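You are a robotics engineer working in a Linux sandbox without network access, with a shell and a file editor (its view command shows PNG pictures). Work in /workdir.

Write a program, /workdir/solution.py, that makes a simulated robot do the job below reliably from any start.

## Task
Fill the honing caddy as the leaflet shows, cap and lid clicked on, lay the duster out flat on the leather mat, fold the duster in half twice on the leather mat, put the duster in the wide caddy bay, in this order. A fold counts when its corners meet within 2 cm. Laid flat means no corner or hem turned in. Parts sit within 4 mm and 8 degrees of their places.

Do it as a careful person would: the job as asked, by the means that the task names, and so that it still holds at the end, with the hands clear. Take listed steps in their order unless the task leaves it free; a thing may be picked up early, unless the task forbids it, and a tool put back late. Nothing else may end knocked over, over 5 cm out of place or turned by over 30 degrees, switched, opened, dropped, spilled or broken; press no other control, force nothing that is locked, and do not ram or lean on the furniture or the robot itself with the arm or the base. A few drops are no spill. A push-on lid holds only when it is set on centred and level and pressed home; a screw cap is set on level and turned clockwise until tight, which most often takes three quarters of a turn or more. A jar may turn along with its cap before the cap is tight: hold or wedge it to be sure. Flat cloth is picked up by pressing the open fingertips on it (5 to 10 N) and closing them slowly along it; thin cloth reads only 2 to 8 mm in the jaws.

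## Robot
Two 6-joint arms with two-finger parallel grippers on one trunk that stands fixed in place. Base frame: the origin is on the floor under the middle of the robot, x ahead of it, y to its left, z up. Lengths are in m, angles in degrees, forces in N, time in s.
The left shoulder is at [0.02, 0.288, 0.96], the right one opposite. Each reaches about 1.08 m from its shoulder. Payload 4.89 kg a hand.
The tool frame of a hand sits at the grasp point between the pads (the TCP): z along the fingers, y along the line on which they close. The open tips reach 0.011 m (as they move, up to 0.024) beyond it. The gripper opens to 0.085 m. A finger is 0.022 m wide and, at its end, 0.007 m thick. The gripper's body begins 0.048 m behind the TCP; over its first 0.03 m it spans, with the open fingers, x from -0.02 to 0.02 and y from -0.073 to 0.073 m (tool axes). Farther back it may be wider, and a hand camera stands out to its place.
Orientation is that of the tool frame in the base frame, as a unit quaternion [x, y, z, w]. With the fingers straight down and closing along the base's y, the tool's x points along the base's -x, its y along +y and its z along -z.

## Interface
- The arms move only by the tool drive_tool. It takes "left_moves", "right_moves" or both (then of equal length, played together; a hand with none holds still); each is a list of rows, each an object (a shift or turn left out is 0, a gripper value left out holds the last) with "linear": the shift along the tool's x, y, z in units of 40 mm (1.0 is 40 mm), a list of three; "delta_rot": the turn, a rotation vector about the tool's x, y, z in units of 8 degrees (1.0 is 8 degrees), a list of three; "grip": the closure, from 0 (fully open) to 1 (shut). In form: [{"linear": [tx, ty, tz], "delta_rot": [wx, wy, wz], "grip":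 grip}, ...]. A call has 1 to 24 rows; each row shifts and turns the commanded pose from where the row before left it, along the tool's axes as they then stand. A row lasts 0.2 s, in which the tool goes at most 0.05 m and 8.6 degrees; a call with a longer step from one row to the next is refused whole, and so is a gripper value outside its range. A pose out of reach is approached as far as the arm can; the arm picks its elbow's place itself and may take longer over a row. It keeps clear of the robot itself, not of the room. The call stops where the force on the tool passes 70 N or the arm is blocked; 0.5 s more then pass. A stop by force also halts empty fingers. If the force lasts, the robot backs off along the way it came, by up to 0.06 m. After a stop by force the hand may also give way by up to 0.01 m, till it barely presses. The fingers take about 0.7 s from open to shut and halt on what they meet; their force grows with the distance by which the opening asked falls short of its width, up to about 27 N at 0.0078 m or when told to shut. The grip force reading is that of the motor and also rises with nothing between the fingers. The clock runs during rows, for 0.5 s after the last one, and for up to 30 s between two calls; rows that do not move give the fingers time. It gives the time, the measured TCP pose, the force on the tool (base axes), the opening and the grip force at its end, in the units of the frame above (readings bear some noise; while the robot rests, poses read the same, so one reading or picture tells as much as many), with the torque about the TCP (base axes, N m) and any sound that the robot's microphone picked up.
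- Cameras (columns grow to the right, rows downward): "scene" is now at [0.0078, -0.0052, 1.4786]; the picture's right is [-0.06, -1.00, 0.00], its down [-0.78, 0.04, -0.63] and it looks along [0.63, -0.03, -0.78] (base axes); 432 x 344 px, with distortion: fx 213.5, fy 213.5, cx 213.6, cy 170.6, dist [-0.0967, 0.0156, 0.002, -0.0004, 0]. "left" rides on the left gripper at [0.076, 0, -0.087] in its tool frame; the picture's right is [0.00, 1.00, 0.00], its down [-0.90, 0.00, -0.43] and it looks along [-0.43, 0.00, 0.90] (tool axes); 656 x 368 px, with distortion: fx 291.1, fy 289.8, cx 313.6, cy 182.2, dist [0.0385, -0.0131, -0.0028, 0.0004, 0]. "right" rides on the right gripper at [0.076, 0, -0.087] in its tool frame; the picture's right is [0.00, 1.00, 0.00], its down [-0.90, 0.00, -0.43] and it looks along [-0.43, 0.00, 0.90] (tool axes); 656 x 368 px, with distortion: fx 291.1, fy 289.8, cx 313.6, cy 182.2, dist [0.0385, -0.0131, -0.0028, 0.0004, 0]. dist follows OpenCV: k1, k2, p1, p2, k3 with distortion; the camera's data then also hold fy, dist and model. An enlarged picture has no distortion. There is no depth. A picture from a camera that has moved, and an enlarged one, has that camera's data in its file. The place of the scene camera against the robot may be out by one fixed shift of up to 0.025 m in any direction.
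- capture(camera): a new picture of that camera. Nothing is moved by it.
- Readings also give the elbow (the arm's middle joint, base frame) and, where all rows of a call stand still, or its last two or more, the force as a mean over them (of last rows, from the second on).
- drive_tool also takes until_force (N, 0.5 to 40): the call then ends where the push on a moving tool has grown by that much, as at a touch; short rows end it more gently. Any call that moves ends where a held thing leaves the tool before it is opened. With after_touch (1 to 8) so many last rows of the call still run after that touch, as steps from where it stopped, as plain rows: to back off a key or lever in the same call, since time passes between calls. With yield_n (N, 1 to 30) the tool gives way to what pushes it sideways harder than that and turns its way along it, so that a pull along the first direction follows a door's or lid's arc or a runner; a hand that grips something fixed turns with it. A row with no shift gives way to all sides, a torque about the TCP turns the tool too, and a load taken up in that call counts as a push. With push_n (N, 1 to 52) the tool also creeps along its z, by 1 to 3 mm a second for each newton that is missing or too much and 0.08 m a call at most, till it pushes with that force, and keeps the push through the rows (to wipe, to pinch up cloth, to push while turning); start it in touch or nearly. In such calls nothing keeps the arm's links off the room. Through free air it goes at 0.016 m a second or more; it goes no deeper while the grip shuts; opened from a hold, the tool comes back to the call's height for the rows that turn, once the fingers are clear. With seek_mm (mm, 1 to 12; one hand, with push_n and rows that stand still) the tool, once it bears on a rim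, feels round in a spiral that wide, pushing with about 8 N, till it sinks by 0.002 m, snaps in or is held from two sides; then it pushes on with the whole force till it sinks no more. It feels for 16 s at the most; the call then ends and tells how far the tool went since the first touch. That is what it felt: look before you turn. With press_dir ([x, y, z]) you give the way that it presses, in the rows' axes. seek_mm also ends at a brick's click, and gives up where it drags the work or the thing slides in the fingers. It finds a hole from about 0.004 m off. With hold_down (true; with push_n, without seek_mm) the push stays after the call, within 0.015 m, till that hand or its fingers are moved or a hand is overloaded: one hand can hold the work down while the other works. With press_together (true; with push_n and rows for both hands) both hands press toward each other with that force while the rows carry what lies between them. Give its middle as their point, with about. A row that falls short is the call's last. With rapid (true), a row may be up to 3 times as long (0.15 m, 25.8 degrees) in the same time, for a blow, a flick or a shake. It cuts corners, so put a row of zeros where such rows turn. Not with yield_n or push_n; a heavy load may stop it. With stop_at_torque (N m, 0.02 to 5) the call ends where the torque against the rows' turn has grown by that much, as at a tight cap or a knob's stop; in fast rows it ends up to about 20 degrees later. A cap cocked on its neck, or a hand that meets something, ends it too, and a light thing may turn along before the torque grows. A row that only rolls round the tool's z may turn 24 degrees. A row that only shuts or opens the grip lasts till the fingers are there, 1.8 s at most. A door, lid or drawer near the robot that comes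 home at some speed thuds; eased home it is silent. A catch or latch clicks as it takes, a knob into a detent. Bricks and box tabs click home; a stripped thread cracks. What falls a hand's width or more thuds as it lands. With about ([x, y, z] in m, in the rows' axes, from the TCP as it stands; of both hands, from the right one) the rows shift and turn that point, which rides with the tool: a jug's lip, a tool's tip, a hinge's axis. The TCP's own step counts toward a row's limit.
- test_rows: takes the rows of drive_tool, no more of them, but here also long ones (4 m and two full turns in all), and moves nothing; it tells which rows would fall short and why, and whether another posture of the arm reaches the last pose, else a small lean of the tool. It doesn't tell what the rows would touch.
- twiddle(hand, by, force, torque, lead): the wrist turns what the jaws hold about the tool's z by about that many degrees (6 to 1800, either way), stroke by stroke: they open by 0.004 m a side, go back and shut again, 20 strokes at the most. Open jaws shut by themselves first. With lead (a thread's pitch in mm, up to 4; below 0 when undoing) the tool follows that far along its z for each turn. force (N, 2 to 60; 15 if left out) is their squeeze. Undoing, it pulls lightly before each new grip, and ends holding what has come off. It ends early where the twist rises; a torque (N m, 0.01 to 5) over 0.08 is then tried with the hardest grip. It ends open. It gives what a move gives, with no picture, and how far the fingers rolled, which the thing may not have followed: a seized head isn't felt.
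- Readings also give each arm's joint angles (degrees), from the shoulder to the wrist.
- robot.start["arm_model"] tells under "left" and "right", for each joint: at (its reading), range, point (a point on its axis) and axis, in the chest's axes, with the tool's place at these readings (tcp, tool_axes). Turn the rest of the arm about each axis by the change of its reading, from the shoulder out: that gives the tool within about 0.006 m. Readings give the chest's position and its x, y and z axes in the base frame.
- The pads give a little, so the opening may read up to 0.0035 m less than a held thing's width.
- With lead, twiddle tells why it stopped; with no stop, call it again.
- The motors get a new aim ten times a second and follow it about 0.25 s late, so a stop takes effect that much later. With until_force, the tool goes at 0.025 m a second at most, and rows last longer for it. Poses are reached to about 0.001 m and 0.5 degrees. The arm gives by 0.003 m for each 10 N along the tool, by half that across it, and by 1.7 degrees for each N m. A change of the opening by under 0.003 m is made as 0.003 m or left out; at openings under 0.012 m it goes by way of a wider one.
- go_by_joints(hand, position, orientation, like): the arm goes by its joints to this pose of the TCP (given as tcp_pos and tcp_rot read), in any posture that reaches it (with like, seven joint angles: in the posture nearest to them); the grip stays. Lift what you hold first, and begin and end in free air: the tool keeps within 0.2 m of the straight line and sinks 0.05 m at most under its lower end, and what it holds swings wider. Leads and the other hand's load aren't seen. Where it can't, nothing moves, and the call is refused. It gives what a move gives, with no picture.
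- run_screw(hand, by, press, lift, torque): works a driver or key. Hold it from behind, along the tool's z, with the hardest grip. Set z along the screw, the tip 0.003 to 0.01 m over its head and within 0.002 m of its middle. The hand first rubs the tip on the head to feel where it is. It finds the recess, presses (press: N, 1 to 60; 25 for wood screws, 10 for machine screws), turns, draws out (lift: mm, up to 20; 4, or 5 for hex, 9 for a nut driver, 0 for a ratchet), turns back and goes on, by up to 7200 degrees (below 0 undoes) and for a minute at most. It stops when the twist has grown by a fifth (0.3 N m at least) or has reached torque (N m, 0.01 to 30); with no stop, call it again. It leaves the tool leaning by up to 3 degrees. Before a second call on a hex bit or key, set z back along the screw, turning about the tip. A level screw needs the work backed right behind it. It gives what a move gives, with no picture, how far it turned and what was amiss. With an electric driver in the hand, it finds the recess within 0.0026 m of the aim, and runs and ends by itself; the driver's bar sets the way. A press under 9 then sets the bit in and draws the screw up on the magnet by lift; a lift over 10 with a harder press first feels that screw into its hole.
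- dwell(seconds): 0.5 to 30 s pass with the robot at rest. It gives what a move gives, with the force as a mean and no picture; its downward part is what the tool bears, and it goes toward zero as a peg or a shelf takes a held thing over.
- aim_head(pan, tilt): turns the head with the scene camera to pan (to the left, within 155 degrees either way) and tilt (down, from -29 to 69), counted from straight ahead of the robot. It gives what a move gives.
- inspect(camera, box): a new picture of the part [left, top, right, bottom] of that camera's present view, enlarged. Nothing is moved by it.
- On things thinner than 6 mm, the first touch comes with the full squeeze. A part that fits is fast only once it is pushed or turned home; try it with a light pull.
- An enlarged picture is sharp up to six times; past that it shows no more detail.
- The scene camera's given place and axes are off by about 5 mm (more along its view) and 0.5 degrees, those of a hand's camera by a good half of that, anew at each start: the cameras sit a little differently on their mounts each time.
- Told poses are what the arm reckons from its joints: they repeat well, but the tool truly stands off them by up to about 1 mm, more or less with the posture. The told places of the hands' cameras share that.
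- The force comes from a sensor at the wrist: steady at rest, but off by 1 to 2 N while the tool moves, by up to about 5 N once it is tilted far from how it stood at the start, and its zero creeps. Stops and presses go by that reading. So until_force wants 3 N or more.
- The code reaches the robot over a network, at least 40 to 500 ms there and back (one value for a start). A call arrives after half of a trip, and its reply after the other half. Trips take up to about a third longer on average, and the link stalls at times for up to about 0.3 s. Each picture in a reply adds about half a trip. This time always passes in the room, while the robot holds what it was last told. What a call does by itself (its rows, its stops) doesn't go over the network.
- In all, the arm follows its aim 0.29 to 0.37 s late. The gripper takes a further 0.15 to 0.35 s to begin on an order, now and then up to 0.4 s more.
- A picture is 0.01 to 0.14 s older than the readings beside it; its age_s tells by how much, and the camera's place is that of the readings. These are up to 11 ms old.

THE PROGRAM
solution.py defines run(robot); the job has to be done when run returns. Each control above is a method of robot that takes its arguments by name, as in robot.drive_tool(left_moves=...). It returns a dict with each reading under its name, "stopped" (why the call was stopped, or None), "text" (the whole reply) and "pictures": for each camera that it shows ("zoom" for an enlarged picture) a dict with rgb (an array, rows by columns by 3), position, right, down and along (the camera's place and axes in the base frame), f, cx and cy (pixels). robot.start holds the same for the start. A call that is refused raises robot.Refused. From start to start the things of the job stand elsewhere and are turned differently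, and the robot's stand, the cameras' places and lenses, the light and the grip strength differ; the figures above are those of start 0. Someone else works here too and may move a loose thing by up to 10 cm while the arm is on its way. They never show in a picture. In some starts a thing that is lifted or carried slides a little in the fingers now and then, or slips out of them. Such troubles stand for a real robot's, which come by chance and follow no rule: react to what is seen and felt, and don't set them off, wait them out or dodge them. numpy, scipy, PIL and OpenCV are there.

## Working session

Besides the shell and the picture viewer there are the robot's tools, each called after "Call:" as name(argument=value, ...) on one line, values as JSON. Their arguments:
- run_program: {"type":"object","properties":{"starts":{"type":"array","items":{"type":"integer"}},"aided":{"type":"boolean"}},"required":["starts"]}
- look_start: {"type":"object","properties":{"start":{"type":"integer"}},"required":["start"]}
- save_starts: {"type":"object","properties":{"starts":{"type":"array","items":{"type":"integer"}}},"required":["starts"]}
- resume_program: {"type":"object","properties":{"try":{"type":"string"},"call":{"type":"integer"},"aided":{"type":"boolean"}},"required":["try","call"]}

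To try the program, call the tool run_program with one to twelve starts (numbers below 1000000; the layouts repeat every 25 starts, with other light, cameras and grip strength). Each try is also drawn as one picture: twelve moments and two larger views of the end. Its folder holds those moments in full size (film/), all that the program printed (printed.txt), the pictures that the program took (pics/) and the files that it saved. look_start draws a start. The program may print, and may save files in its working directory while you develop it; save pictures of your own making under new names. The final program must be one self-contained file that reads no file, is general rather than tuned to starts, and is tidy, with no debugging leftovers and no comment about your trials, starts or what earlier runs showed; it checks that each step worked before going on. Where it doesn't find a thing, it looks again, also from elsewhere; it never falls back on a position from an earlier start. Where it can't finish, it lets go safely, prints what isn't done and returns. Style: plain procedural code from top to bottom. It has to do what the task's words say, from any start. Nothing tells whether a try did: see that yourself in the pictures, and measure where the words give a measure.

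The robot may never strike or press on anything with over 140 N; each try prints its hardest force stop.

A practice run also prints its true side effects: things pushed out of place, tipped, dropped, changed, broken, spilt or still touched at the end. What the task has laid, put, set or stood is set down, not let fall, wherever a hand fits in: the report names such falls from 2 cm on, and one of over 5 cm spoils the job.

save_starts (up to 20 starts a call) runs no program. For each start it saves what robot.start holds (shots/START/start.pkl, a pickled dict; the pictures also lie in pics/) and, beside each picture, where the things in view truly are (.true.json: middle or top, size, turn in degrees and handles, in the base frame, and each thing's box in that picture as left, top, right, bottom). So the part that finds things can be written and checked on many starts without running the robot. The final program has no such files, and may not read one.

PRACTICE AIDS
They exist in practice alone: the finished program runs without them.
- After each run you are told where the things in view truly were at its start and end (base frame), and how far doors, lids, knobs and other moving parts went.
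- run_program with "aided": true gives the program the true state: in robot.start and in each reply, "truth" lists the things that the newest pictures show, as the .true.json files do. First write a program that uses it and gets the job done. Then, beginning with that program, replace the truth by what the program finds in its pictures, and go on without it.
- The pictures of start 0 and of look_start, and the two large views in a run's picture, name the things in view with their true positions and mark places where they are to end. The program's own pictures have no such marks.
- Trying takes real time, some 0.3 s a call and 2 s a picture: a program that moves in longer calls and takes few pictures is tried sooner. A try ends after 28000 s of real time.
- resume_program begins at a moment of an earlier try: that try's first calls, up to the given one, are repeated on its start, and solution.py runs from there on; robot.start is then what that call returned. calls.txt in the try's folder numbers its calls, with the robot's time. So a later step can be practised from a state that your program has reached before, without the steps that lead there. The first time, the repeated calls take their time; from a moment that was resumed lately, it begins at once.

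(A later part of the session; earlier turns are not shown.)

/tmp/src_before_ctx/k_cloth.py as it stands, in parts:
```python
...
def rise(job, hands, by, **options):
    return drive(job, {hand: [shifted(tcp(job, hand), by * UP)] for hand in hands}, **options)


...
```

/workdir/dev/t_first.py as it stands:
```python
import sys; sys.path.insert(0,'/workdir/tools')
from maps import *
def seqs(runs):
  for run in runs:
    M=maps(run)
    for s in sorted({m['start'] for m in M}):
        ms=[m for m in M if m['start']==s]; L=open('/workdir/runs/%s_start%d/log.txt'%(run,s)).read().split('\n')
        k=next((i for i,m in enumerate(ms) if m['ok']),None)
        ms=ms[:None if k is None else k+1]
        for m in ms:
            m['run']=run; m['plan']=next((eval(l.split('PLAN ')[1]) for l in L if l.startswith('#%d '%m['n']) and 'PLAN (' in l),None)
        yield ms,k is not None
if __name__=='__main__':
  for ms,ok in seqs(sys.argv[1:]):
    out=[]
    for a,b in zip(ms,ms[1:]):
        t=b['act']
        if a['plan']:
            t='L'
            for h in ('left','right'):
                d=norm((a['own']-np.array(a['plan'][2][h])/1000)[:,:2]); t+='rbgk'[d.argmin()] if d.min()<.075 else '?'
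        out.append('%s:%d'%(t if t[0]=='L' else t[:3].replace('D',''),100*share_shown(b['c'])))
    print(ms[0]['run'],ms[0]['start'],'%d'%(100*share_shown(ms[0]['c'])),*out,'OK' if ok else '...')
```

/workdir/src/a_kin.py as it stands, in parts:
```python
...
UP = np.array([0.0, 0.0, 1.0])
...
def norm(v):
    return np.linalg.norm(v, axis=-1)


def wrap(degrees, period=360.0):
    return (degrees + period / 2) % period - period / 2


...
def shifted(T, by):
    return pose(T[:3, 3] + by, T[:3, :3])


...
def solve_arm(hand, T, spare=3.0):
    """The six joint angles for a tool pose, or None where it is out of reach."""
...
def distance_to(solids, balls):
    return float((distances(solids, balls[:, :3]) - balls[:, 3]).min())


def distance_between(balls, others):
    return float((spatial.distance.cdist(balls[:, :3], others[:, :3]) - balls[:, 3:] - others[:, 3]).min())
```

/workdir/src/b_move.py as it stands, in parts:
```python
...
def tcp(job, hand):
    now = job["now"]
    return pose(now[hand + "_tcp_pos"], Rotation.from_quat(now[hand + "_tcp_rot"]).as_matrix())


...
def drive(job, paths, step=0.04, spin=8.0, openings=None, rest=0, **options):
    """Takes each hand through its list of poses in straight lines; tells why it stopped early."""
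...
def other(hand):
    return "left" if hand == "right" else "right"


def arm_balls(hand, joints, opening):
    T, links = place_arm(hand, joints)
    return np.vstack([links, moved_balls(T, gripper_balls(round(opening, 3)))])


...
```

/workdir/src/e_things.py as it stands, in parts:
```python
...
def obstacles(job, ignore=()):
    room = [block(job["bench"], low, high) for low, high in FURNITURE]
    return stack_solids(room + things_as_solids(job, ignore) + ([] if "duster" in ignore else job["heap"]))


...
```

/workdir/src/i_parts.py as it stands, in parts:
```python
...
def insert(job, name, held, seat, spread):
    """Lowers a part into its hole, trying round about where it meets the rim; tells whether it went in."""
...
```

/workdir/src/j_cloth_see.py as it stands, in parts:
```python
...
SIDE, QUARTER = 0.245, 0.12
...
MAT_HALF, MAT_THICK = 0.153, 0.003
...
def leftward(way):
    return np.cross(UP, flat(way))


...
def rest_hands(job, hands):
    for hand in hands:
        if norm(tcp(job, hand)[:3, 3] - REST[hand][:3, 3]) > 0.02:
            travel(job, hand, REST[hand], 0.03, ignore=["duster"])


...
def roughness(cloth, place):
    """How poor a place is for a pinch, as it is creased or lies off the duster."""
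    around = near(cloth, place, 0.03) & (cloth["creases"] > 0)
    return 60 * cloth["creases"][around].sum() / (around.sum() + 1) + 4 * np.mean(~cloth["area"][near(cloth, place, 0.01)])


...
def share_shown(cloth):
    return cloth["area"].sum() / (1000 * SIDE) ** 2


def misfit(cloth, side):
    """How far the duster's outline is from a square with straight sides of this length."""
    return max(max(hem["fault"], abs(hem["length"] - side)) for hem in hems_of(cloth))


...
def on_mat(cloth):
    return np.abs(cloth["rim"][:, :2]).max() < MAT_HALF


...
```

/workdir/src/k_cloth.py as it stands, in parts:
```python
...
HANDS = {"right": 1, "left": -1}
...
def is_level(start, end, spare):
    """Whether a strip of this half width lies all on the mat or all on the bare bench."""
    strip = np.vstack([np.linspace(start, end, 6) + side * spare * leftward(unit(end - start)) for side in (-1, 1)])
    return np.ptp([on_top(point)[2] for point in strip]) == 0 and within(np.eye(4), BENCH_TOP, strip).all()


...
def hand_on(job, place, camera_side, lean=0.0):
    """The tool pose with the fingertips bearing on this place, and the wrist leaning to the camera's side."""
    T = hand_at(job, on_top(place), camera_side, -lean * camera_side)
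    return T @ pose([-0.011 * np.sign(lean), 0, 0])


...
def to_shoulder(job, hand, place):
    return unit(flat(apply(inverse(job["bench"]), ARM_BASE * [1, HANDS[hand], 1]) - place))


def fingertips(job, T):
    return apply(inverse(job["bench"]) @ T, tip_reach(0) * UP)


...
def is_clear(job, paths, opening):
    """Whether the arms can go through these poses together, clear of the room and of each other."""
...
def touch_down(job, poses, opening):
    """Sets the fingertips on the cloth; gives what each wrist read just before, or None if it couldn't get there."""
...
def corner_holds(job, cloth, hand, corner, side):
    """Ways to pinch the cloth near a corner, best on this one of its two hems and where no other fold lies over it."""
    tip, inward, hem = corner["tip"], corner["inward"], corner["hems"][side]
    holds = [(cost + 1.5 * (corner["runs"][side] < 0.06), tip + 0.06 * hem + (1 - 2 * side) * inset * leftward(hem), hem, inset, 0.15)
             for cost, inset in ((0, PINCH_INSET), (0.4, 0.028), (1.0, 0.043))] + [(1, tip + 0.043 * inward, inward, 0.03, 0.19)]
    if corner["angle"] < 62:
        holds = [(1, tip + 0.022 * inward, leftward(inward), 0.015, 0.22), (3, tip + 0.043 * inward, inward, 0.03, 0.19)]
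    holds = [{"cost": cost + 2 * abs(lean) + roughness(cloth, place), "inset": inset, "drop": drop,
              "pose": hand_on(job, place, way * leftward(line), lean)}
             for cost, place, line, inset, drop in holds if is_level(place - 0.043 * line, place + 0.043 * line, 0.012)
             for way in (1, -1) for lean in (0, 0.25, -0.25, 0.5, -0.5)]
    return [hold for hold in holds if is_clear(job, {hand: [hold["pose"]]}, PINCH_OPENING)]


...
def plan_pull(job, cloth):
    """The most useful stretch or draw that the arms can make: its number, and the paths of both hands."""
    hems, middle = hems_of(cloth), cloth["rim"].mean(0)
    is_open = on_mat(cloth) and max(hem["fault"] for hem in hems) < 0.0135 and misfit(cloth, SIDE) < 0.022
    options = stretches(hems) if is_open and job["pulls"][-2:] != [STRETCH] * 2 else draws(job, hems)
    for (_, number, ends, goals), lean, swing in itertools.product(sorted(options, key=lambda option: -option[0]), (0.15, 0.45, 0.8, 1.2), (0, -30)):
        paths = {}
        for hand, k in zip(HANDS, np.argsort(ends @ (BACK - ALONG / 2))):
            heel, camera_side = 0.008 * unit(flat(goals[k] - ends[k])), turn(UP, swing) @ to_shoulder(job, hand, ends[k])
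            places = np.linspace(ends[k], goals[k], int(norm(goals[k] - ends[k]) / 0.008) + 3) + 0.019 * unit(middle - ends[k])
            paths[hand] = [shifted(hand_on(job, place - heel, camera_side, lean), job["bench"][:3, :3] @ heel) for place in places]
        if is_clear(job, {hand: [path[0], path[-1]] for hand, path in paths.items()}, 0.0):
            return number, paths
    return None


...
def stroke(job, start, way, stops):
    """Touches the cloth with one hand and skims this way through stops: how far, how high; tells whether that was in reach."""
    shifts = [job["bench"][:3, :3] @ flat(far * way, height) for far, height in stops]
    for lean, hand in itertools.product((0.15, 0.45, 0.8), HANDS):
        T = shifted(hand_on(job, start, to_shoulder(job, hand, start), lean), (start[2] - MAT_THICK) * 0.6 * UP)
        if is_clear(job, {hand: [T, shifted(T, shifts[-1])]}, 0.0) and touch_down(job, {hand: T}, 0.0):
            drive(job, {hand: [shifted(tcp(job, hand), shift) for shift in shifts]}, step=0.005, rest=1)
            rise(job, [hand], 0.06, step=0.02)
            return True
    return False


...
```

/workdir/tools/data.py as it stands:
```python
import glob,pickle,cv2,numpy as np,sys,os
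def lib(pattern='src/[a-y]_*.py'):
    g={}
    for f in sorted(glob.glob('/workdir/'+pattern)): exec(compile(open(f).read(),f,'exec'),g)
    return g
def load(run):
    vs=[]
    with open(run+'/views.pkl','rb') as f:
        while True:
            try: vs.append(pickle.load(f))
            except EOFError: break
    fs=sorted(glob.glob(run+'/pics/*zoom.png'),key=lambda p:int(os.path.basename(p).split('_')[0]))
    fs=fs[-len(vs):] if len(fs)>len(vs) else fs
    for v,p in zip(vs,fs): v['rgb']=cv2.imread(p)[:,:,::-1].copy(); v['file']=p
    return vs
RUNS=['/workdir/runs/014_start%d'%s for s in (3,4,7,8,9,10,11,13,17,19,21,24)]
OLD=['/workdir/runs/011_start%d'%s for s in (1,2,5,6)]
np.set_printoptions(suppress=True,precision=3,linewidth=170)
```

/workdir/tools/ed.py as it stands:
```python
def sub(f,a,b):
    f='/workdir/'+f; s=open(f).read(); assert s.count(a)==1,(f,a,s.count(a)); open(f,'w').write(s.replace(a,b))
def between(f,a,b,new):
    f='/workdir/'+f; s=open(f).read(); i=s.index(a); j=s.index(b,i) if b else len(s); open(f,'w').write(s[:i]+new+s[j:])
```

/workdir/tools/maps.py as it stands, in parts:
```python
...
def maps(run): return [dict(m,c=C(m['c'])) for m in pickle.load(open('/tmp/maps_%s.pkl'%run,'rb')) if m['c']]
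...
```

View /workdir/pics/m1.png

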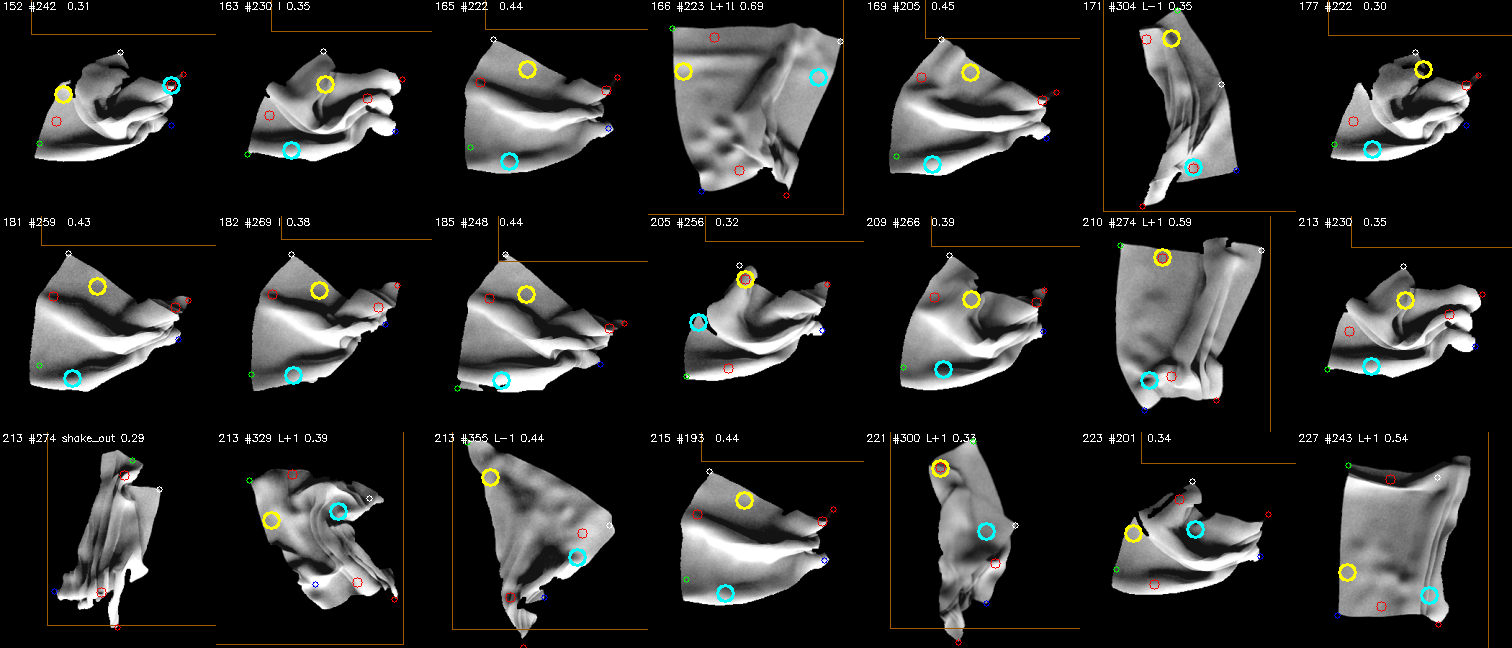

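```bash
cd /workdir && python - <<'E'
import sys; sys.path.insert(0,'tools')
from ed import sub
sub('src/k_cloth.py','''    holds = [{"cost": cost + 2 * abs(lean) + roughness(cloth, place), "inset": inset, "drop": drop,
              "pose": hand_on(job, place, way * leftward(line), lean)}
             for cost, place, line, inset, drop in holds if is_level(place - 0.043 * line, place + 0.043 * line, 0.012)
             for way in (1, -1) for lean in (0, 0.25, -0.25, 0.5, -0.5)]
''','''    holds = [(cost + roughness(cloth, place), place, line, *rest) for cost, place, line, *rest in holds
             if is_level(place - 0.043 * line, place + 0.043 * line, 0.012)]
    holds = [{"cost": cost + 2 * abs(lean), "pose": hand_on(job, place, way * leftward(line), lean), "inset": inset, "drop": drop}
             for cost, place, line, inset, drop in holds for way in (1, -1) for lean in (0, 0.25, -0.25, 0.5, -0.5)]
''')
E
cat > dev/t_215.py <<'E'
import sys; sys.path.insert(0,'/workdir/tools')
from maps import *
np.set_printoptions(precision=0,suppress=True)
m=[m for m in maps('064') if m['start']==215 and m['n']==302][0]; job=m['job']; job['pulls']=[3,0,'stroke']
k,paths=plan_pull(job,m['c']); print(k, 1000*m['own'])
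solids=obstacles(job,['mat','duster'])
for i in range(0,len(paths['left']),2):
    B={h:arm_balls(h,solve_arm(h,p[i],5),0) for h,p in paths.items()}
    print([1000*fingertips(job,p[i]) for p in paths.values()],'arms %.0f'%(1000*distance_between(*B.values())),[round(1000*distance_to(solids,b)) for b in B.values()],[solve_arm(h,p[i],5) for h,p in paths.items()])
E
OMP_NUM_THREADS=1 python dev/t_215.py; grep -E "^#(29[0-9]|30[0-2]|314) " runs/064_start215/log.txt | grep -v rapid | cut -c1-170; sed -n 95,181p src/a_kin.py
```

```text
1 [[  72. -170.    2.]
 [-171. -193.    1.]
 [-198.   52.    1.]
 [  44.   61.    4.]]
[array([  56., -145.,    2.]), array([37., 52.,  5.])] arms 117 [0, 3] [array([ 22.,  36., 106., 151.,  88., -11.]), array([ 15.,  44.,  91., 143.,  88., -10.])]
[array([  71., -145.,    2.]), array([52., 54.,  5.])] arms 119 [0, 3] [array([ 21.,  37., 106., 151.,  88., -12.]), array([ 15.,  45.,  88., 141.,  89., -10.])]
[array([  85., -145.,    2.]), array([66., 56.,  5.])] arms 122 [0, 3] [array([ 20.,  37., 105., 150.,  88., -14.]), array([ 16.,  47.,  85., 140.,  89., -10.])]
[array([  99., -145.,    2.]), array([80., 59.,  5.])] arms 124 [0, 3] [array([ 18.,  37., 105., 150.,  88., -15.]), array([ 16.,  48.,  81., 138.,  89.,  -9.])]
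[array([ 113., -145.,    2.]), array([95., 61.,  5.])] arms 126 [0, 3] [array([ 17.,  37., 104., 150.,  88., -16.]), array([ 16.,  50.,  78., 136.,  89.,  -9.])]
[array([ 127., -145.,    2.]), array([109.,  64.,   5.])] arms 129 [0, 3] [array([ 16.,  38., 103., 149.,  87., -17.]), array([ 17.,  51.,  75., 135.,  89.,  -8.])]
#293 CLOTH seen [[72,-170,2],[-171,-193,1],[-198,52,1],[39,61,4]] sides [244 247 238 233] 0.99 top 12.0 real 1342
#293 SEEN area 0.99 248/4 244/13 234/14 247/4 XY [244 247 238 233 350 330] 3D 349
#293 > stroke
#295  . 532.4 {} r5 [697.5 117.4 783.4] F[ 1.   0.7 -0.5] g0.0/23.9 
#296  . 534.2 {'until_force': 5} r5 [697.6 117.7 769.4] F[ 1.1 -0.8  0.5] g0.0/24.6 !! stopped in row 5 (right hand): touch
#297  . 537.7 {} r14 [746.1 125.  770.6] F[-0.5  0.2 -1. ] g0.0/24.3 
#298  . 539.2 {} r4 [745.5 124.8 830.7] F[ 0.3  0.6 -0.5] g0.0/24.2 
#298 < stroke True 
#302 CLOTH seen [[72,-170,2],[-171,-193,1],[-198,52,1],[44,61,4]] sides [244 247 242 232] 0.99 top 13.0 real 1370
#302 SEEN area 0.99 247/4 243/10 234/16 248/4 XY [244 247 242 232 350 332] 3D 349
#302 DRAW +u101
#314 CLOTH seen [[121,-171,1],[-124,-189,1],[-144,57,4],[103,70,4]] sides [245 247 247 242] 1.0 top 8.0 real 1416
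#314 SEEN area 1.02 244/4 246/5 246/7 247/6 XY [245 247 247 242 349 345] 3D 348
#314 DRAW +v82
    link = np.cos(pitch) * out - np.sin(pitch) * UP
    knuckle = wrist - WRIST_LINK * link
    a, b = knuckle @ out, knuckle[2]
    cosine = (a * a + b * b - UPPER_ARM ** 2 - FOREARM ** 2) / (2 * UPPER_ARM * FOREARM)
    if abs(cosine) > 1:
        return None
    bend = np.arccos(cosine)
    lift = np.arctan2(a, b) - np.arctan2(FOREARM * np.sin(bend), UPPER_ARM + FOREARM * cosine)
    roll = np.arctan2(link @ T[:3, 1], -link @ T[:3, 0])
    joints = np.degrees([pan, lift, bend, lift + bend - pitch, np.arccos(np.clip(z @ side, -1, 1)), roll])
    if np.any(joints < JOINT_LOW + spare) or np.any(joints > JOINT_HIGH - spare):
        return None
    return joints


def place_arm(hand, joints):
    """The tool pose for six joint angles, and balls (x, y, z, radius) that fill the arm's links."""
    pan, lift, bend, nod, swing, roll = np.radians(joints)
    out, side = np.array([np.cos(pan), np.sin(pan), 0]), np.array([-np.sin(pan), np.cos(pan), 0])
    pitch = lift + bend - nod
    link, below = np.cos(pitch) * out - np.sin(pitch) * UP, -np.sin(pitch) * out - np.cos(pitch) * UP
    elbow = UPPER_ARM * (np.sin(lift) * out + np.cos(lift) * UP)
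    cuff = elbow + FOREARM * (np.sin(lift + bend) * out + np.cos(lift + bend) * UP)
    knuckle = cuff + WRIST_SIDE * side
    wrist = knuckle + WRIST_LINK * link
    z = np.cos(swing) * side + np.sin(swing) * below
    across = np.sin(swing) * side - np.cos(swing) * below
    x, y = np.sin(roll) * across - np.cos(roll) * link, np.cos(roll) * across + np.sin(roll) * link
    T = pose(ARM_BASE + wrist + HAND_LENGTH * z, np.column_stack([x, y, z]))
    links = [(elbow + 0.16 * side, elbow, 0.07, 3), (elbow, cuff, 0.05, 8), (cuff - 0.025 * side, knuckle, 0.05, 6),
             (knuckle - 0.025 * link, wrist, 0.05, 5), (wrist - 0.025 * z, wrist + 0.07 * z, 0.048, 4)]
    balls = np.vstack([np.column_stack([ARM_BASE + a + np.arange(n)[:, None] / (n - 1) * (b - a), np.full(n, radius)])
                       for a, b, radius, n in links])
    if hand == "left":
        return MIRROR @ T @ MIRROR, balls * [1, -1, 1, 1]
    return T, balls


def tip_reach(opening):
    """How far the fingertips stand beyond the TCP at this opening."""
    return np.sqrt(0.0571 ** 2 - (opening / 2 - 0.0054) ** 2) - 0.0327


@functools.lru_cache(maxsize=None)
def gripper_balls(opening):
    """Balls (x, y, z, radius) that outline the gripper and its camera, in the tool frame."""
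    half, tip = 500 * opening, 1000 * tip_reach(opening)
    finger = [(x, half + y, tip - z, 0) for x in (-11, -4, 4, 11) for y in (0.5, 7) for z in (0.5, 9, 18, 27, 36)]
    finger += [(x, half + 12.5, tip - z, 0) for x in (-7, 0, 7) for z in (8, 17, 26, 35)]
    joint, heel, crank = (half + 7, tip - 43), (half + 25, tip - 50), (55 + half / 5, -64 - half / 2)
    for a, b, width, n in ((joint, heel, 9, 3), (joint, (13, -77), 13, 6), (heel, crank, 8, 6)):
        finger += [(x, y, z, 6.5) for y, z in np.linspace(a, b, n) for x in (-width, 0, width)]
    body = [(0, y, z, 16) for y, z in ((-12, -63), (12, -63), (-26, -80), (0, -80), (26, -80), (-44, -78), (44, -78))]
    body += [(0, 0, -122, 40), (0, 0, -148, 40), (81, 0, -99, 21), (54, 0, -113, 9)]
    return np.vstack([finger, np.array(finger) * [1, -1, 1, 1], body]) / 1000


def moved_balls(T, balls):
    return np.column_stack([apply(T, balls[:, :3]), balls[:, 3]])


def block(T, low, high, is_round=False):
    """A solid: the box between two corners in frame T, or the upright cylinder that fits into it."""
    low, high = np.array(low, float), np.array(high, float)
    return inverse(T @ pose((low + high) / 2)), (high - low) / 2, is_round


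def stack_solids(solids):
    return tuple(np.array(column) for column in zip(*solids))


def distances(solids, points):
    """How far each point is from the nearest solid; below zero inside."""
    frames, halves, is_round = solids
    q = np.abs(points @ frames[:, :3, :3].transpose(0, 2, 1) + frames[:, None, :3, 3])
    q[is_round, :, 0] = np.hypot(q[is_round, :, 0], q[is_round, :, 1])
    q[is_round, :, 1] = 0
    q -= halves[:, None]
    return (norm(np.maximum(q, 0)) + np.minimum(q.max(-1), 0)).min(0)


def distance_to(solids, balls):
    return float((distances(solids, balls[:, :3]) - balls[:, 3]).min())


def distance_between(balls, others):
    return float((spatial.distance.cdist(balls[:, :3], others[:, :3]) - balls[:, 3:] - others[:, 3]).min())Traceback (most recent call last):
  File "/workdir/dev/t_215.py", line 8, in <module>
    B={h:arm_balls(h,solve_arm(h,p[i],5),0) for h,p in paths.items()}
                                 ~^^^
IndexError: list index out of range
```

```bash
cd /workdir && python - <<'E'
import sys; sys.path.insert(0,'tools')
from ed import sub
sub('src/k_cloth.py','int(norm(goals[k] - ends[k]) / 0.008) + 3)','int(norm(goals - ends).max() / 0.008) + 3)')
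sub('src/k_cloth.py','''    for lean, hand in itertools.product((0.15, 0.45, 0.8), HANDS):
        T = shifted(hand_on(job, start, to_shoulder(job, hand, start), lean), (start[2] - MAT_THICK) * 0.6 * UP)
        if is_clear(job, {hand: [T, shifted(T, shifts[-1])]}, 0.0) and touch_down(job, {hand: T}, 0.0):
            drive(job, {hand: [shifted(tcp(job, hand), shift) for shift in shifts]}, step=0.005, rest=1)
            rise(job, [hand], 0.06, step=0.02)
            return True
    return False''','''    for hand, lean in itertools.product(HANDS, (0.15, 0.3, 0.45, 0.8)):
        T = shifted(hand_on(job, start, to_shoulder(job, hand, start), lean), (start[2] - MAT_THICK) * 0.6 * UP)
        if is_clear(job, {hand: [T, shifted(T, shifts[-1])]}, 0.0):
            rest_hands(job, [other(hand)])
            if touch_down(job, {hand: T}, 0.0):
                drive(job, {hand: [shifted(tcp(job, hand), shift) for shift in shifts]}, step=0.005, rest=1)
                rise(job, [hand], 0.06, step=0.02)
                return True
    return False''')
E
cat tools/corner.py; cat dev/ply_data.py dev/t_ply5.py; OMP_NUM_THREADS=1 python tools/corner.py 064 stow 80 300 5
```

```text
import sys,re; sys.path.insert(0,'/workdir/tools')
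from data import *
globals().update(lib())
# corner.py RUN after(fold_again|stow) R px cols [starts]: top views round the packet with true corners
run,act,R,px,cols=sys.argv[1],sys.argv[2],float(sys.argv[3]),int(sys.argv[4]),int(sys.argv[5]); ims=[]
for d in sorted(glob.glob('/workdir/runs/%s_start*'%run)):
    if sys.argv[6:] and d.split('start')[1] not in sys.argv[6:]: continue
    L=open(d+'/log.txt').read().split('\n'); V=None
    for i,l in enumerate(L):
        if '< '+act in l:
            n=next((int(x.split()[0][1:]) for x in L[i:] if 'CLOTH seen' in x),None)
            if n is None: continue
            V=V or load(d); v=[v for v in V if v['n']<=n][-2]; B=v['job']['bench']
            c=apply(inverse(B),v['truth']['duster']['own_corners']); m=apply(inverse(B),v['truth']['duster']['centre']); mid=flat(m+(c.mean(0)-m)*np.clip((.085-R)/.06,0,1),c[:,2].mean())
            g=np.linspace(-R,R,px); grid=mid+flat(np.dstack(np.meshgrid(g,-g)))
            im=sample(v['rgb'].astype(np.float32),project(v,apply(B,grid))); im=np.ascontiguousarray(np.clip((im/np.percentile(im[...,0],92))**1.6*225,0,255).astype(np.uint8)[:,:,::-1])
            P=lambda p:tuple((((p-mid)[:2]*[1,-1]/R/2+.5)*px).astype(int))
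            for j,p in enumerate(c): cv2.circle(im,P(p),2,[(0,0,255),(255,0,0),(0,160,0),(0,0,0)][j],-1)
            cv2.putText(im,'%s #%d %d'%(d.split('start')[1],n,1000*spatial.distance.pdist(c).max()),(2,12),0,.45,(255,255,255),1); ims.append(im)
while len(ims)%cols: ims.append(0*ims[0])
cv2.imwrite('/workdir/pics/m1.png',np.vstack([np.hstack(ims[k:k+cols]) for k in range(0,len(ims),cols)]))
import sys; sys.path.insert(0,'/workdir/tools')
from maps import *
# ply_data.py RUNS -> /tmp/ply.pkl
out=[]
for run in sys.argv[1:]:
    if not os.path.exists('/tmp/maps_%s.pkl'%run): build(run)
    M=maps(run); V={}
    for i,m in enumerate(M):
        if m['act'][:6]=='fold_o': o=[np.argmax(M[i-1]['own'][:,:2]@w) for w in ((1,1),(-1,1),(1,-1),(-1,-1))]
        if m['act'][:6]=='fold_a' or m['act'][:4]=='stow':
            if M[i-1]['act']==m['act'] or spatial.distance.pdist(m['own']).max()>.05: continue
            if m['start'] not in V: V={m['start']:load('/workdir/runs/%s_start%d'%(run,m['start']))}
            out.append(dict(m,run=run,own=m['own'][o],views=[v for v in V[m['start']] if v['n']<=m['n'] and 'see_cloth' in v['by']][-2:]))
pickle.dump(out,open('/tmp/ply.pkl','wb')); print(len(out))
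import sys; sys.path.insert(0,'/workdir/tools')
from maps import *
D=pickle.load(open('/tmp/ply.pkl','rb'))
for act,w in (('fold',BACK),('stow',-ALONG)):
    print(sorted((int(1000*spatial.distance.pdist(m['own']).max()),int(1000*short_ply({'open side':w},m['c'])[0]),int(1000*misfit(m['c'],QUARTER))) for m in D if m['act'][:4]==act and (act=='fold' or m['run']!='057')))
for m in D:
    if m['run'] in('059','063'):
        job=m['job']; job['open side']=BACK if m['act'][:4]=='fold' else -ALONG; lack,hem=short_ply(job,m['c']); o,a=hem['outward'],leftward(hem['outward']); start=hem['corners'][0]-.03*o+.018*a
        r=[(l,h[0]) for l,h in itertools.product((.15,.45,.8),HANDS) for T in [shifted(hand_on(job,start,to_shoulder(job,h,start),l),(start[2]-MAT_THICK)*.6*UP)] if is_clear(job,{h:[T,shifted(T,job['bench'][:3,:3]@(.012*o))]},0.)]
        print(m['start'],m['act'][:4],r[:1],end='; ')/workdir/tools/corner.py:16: RuntimeWarning: invalid value encountered in divide
  im=sample(v['rgb'].astype(np.float32),project(v,apply(B,grid))); im=np.ascontiguousarray(np.clip((im/np.percentile(im[...,0],92))**1.6*225,0,255).astype(np.uint8)[:,:,::-1])
/workdir/tools/corner.py:16: RuntimeWarning: invalid value encountered in cast
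  im=sample(v['rgb'].astype(np.float32),project(v,apply(B,grid))); im=np.ascontiguousarray(np.clip((im/np.percentile(im[...,0],92))**1.6*225,0,255).astype(np.uint8)[:,:,::-1])
```

View /workdir/pics/m1.png

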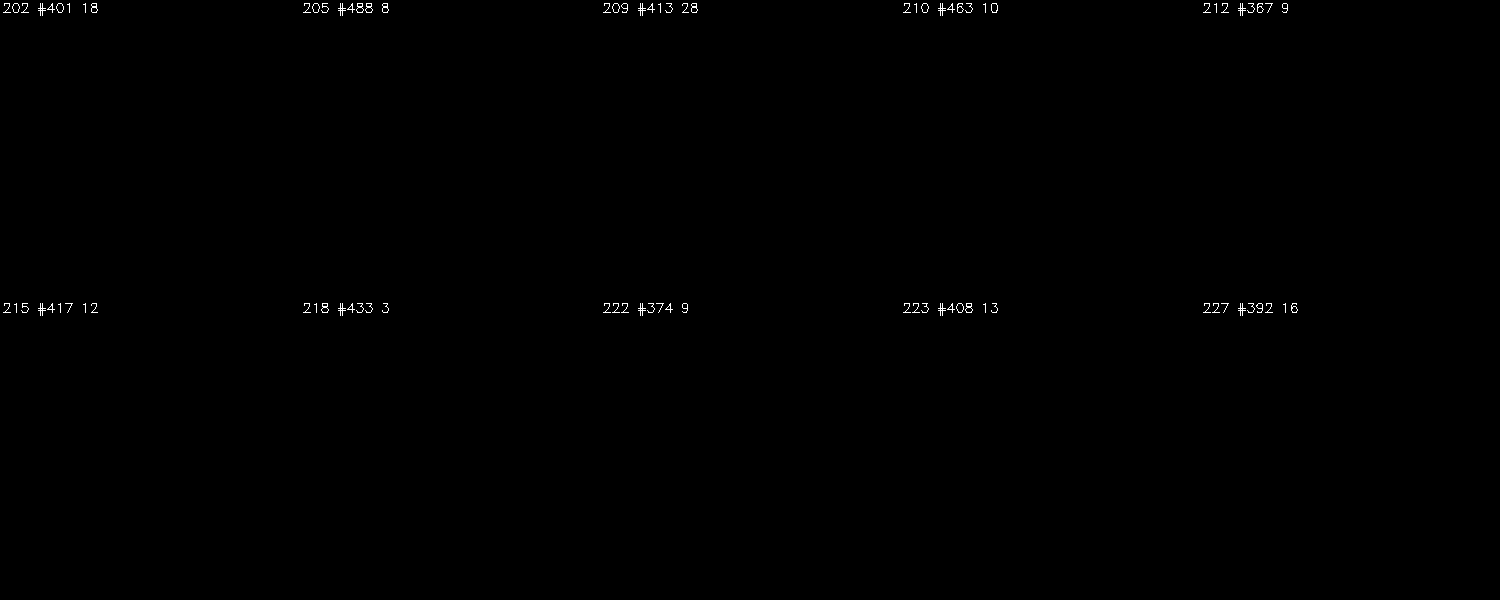

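```bash
cd /workdir && OMP_NUM_THREADS=1 python tools/corner.py 064 stow .085 300 5 && cp pics/m1.png /tmp/a.png && OMP_NUM_THREADS=1 python tools/corner.py 063 stow .085 300 5 172 180 187 184 181 && python -c "
import cv2,numpy as np; cv2.imwrite('pics/m1.png',np.vstack([cv2.imread('/tmp/a.png'),cv2.imread('pics/m1.png')]))"
```

```text
(no output)
```

View /workdir/pics/m1.png

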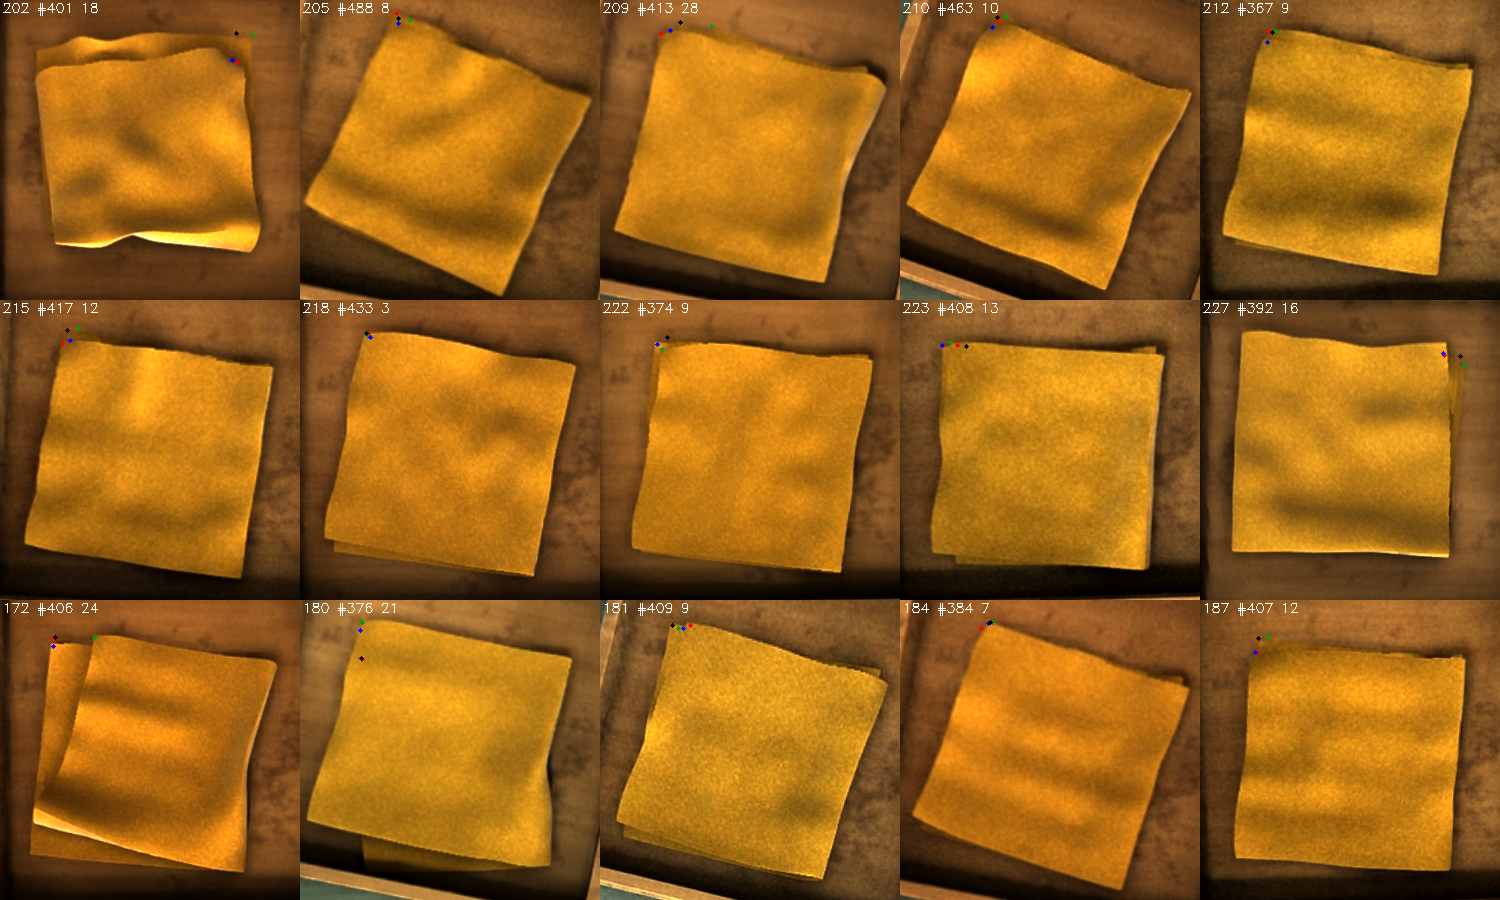

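```bash
cd /workdir && for s in 202 205 209 210 212 215 223; do echo $s; awk '/> fold_again/{f=1} f&&/LAG/{print} f&&/> stroke/{g=1} g&&/until_force/{print; getline; print} /< stroke/{g=0}' runs/064_start$s/log.txt | sed 's/!! stops so far.*//; s/!! stopped in row/row/' | cut -c1-120; done
```

```text
202
#365 LAG 18
#368  . 756.6 {'until_force': 5} r5 [781.6 162.1 770.7] F[-0.2  0.3  3.7] g0.0/24.1 
#369  . 758.3 {} r4 [785.  171.8 770.7] F[-0.4 -1.1  4.6] g0.0/24.4 
#374 LAG 0
#374 LAG 0
#401 LAG 6
#401 LAG 6
205
#453 LAG 20
#456  . 906.5 {'until_force': 5} l5 [823.7 192.  771.5] F[-0.6  0.6  2.1] g0.0/22.1 row 5 (left hand): touch
#457  . 908.2 {} l4 [826.7 203.6 771.7] F[-0.4 -0.1  2. ] g0.0/22.4 
#463 LAG 8
#463 LAG 8
#488 LAG 1
#488 LAG 1
209
#363 LAG 20
#366  . 663.3 {'until_force': 5} l5 [822.2 192.8 771.1] F[ 2.3 -0.3  4.3] g0.0/34.0 
#367  . 664.9 {} l4 [826.2 203.7 770.9] F[ 0.6 -2.   4.2] g0.0/33.9 
#373 LAG 16
#382  . 690.7 {'until_force': 5} r5 [820.6 204.9 772.2] F[-0.6  0.3  4.1] g0.0/29.8 
#383  . 692.0 {} r3 [823.3 212.4 771.9] F[-1.  -1.4  4.1] g0.0/30.2 
#388 LAG 14
#413 LAG 10
#413 LAG 10
210
#428 LAG 18
#431  . 781.2 {'until_force': 5} l5 [824.1 193.3 771.4] F[1.3 0.4 2.6] g0.0/16.7 
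#432  . 782.8 {} l4 [826.7 202.5 771.2] F[ 0.2 -1.3  3. ] g0.0/16.8 
#438 LAG 4
#438 LAG 4
#463 LAG 3
#463 LAG 3
212
#333 LAG 13
#336  . 626.0 {'until_force': 5} r5 [752.4 136.  771.6] F[-0.3 -0.5  1.3] g0.0/21.0 row 5 (right hand): touch
#337  . 627.4 {} r3 [753.2 141.3 771.6] F[-0.2 -0.9  1.3] g0.0/21.2 
#342 LAG 6
#342 LAG 6
#367 LAG 7
#367 LAG 7
215
#383 LAG 24
#386  . 698.0 {'until_force': 5} r5 [746.2 128.  771.3] F[-0.1  0.3  3.2] g0.0/25.5 
#387  . 699.5 {} r4 [750.6 141.  771.2] F[ 0.5 -2.4  3.5] g0.0/25.9 
#392 LAG 9
#392 LAG 9
#417 LAG 8
#417 LAG 8
223
#374 LAG 19
#377  . 738.7 {'until_force': 5} r5 [751.  128.7 770.8] F[-0.6 -1.   3.2] g0.0/25.9 
#378  . 740.4 {} r4 [754.4 139.1 770.7] F[-0.4 -1.9  3.4] g0.0/26.4 
#383 LAG 2
#383 LAG 2
#408 LAG 5
#408 LAG 5
```

```bash
cd /workdir && OMP_NUM_THREADS=1 python tools/corner.py 064 fold_again .085 300 5
```

```text
(no output)
```

View /workdir/pics/m1.png

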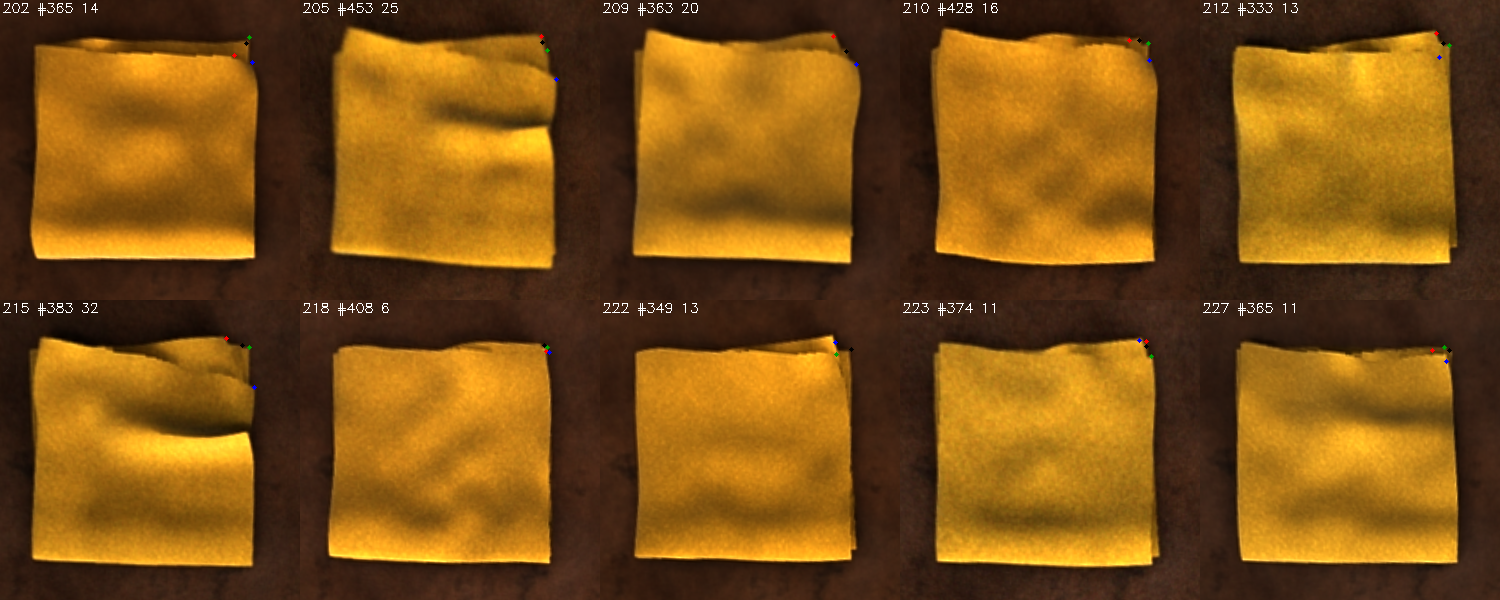

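```bash
cd /workdir && ls runs/064_start202 && cat > dev/t_rot.py <<'E'
import sys; sys.path.insert(0,'/workdir/dev')
from t_first import *
ang=lambda c:wrap(cv2.minAreaRect((1000*c['rim'][:,:2]).astype(np.float32))[2],90)
for ms,ok in seqs(['059','063','064']):
    o=['%s(%d°%s m%d)'%(m['act'][:3].replace('D',''),ang(m['c']),'' if on_mat(m['c']) else ' off',1000*misfit(m['c'],SIDE+.003)) for m in ms if share_shown(m['c'])>.9]
    if o: print(ms[0]['start'],*o,ok)
E
OMP_NUM_THREADS=1 python dev/t_rot.py
```

```text
calls.txt
film
film.png
held.pkl
log.txt
pics
printed.txt
solution.py
views.pkl
151 +u(-3° off m30) +v(-2° m18) -u(0° m8) True
164 L-1(0° m38) +u(2° off m8) -u(1° m7) True
166 L-1(-7° off m34) +u(-6° off m5) +v(-3° off m5) -u(-3° m5) True
167 +v(0° m25) +u(0° m7) S3(0° m5) True
168 -u(-4° off m14) +u(-3° m14) -u(0° m9) True
169 +u(-6° off m6) -u(-5° m6) True
170 +u(0° off m7) -u(0° m7) True
171 +u(-4° off m16) +v(-4° off m16) -u(-2° off m17) +v(-1° off m16) -u(0° off m16) +u(-2° off m15) -u(0° off m17) +u(0° off m13) -v(0° m16) False
174 -u(-9° off m7) +u(-5° off m6) +v(-4° m6) S2(-4° m6) True
172 -u(-1° off m6) +u(-1° m4) True
173 +v(-10° off m10) +v(-10° off m15) -u(-6° off m7) -v(-4° off m14) +v(-3° off m8) -v(-2° m15) -v(-2° m17) +v(-9° off m7) +u(-7° off m10) -v(-5° m13) L-1(0° m40) False
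175 L+1(2° m21) -u(1° m14) -u(1° m15) +u(1° m5) S2(3° m17) -v(2° off m5) +v(4° m5) True
178 -u(-1° m25) +u(-2° off m6) -u(-2° m15) -u(-1° m15) -v(-1° off m8) +v(-5° m6) True
179 +u(-9° off m57) +u(-6° off m34) L+1(-2° m27) -u(-3° m6) True
180 L+1(-2° m23) -u(-2° m9) True
181 -u(6° off m10) +u(5° m7) True
182 -u(4° off m20) -u(4° off m22) +u(3° m14) -v(2° off m8) +v(3° m5) True
184 L-1(-2° m31) +u(-1° m7) True
185 +v(-1° off m13) -u(1° m7) S3(0° m6) True
187 +u(-3° off m19) +u(-3° off m20) -u(-2° m30) +u(6° off m13) -u(4° m8) S3(4° m5) True
202 -u(-6° off m10) +u(-6° m7) True
205 -u(-2° off m16) -v(0° off m10) +u(1° off m8) +v(7° off m6) -u(5° m5) S3(4° off m9) +v(4° m15) S2(3° m7) True
209 -u(-1° off m6) +u(-2° m6) True
210 -u(0° off m9) +u(0° m5) S3(0° m4) True
212 L-1(-4° off m23) +u(-5° off m6) +v(-2° m5) S3(-2° m5) True
215 -u(0° off m20) -v(5° off m14) -v(5° off m16) +u(4° off m7) +v(10° m7) S3(10° m4) True
218 -u(-3° off m20) +u(-3° m13) S2(-2° m14) -v(-3° off m8) +v(-3° m7) True
222 +u(9° off m35) +v(8° off m18) -v(5° off m17) -v(5° off m13) -u(3° m7) True
223 +v(-6° off m11) -v(-3° m15) +v(-6° off m6) +u(-5° off m7) -v(-6° m9) S3(-6° m5) True
227 +u(-1° off m8) +v(-2° off m9) -u(0° m5) S3(-1° m8) True
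```

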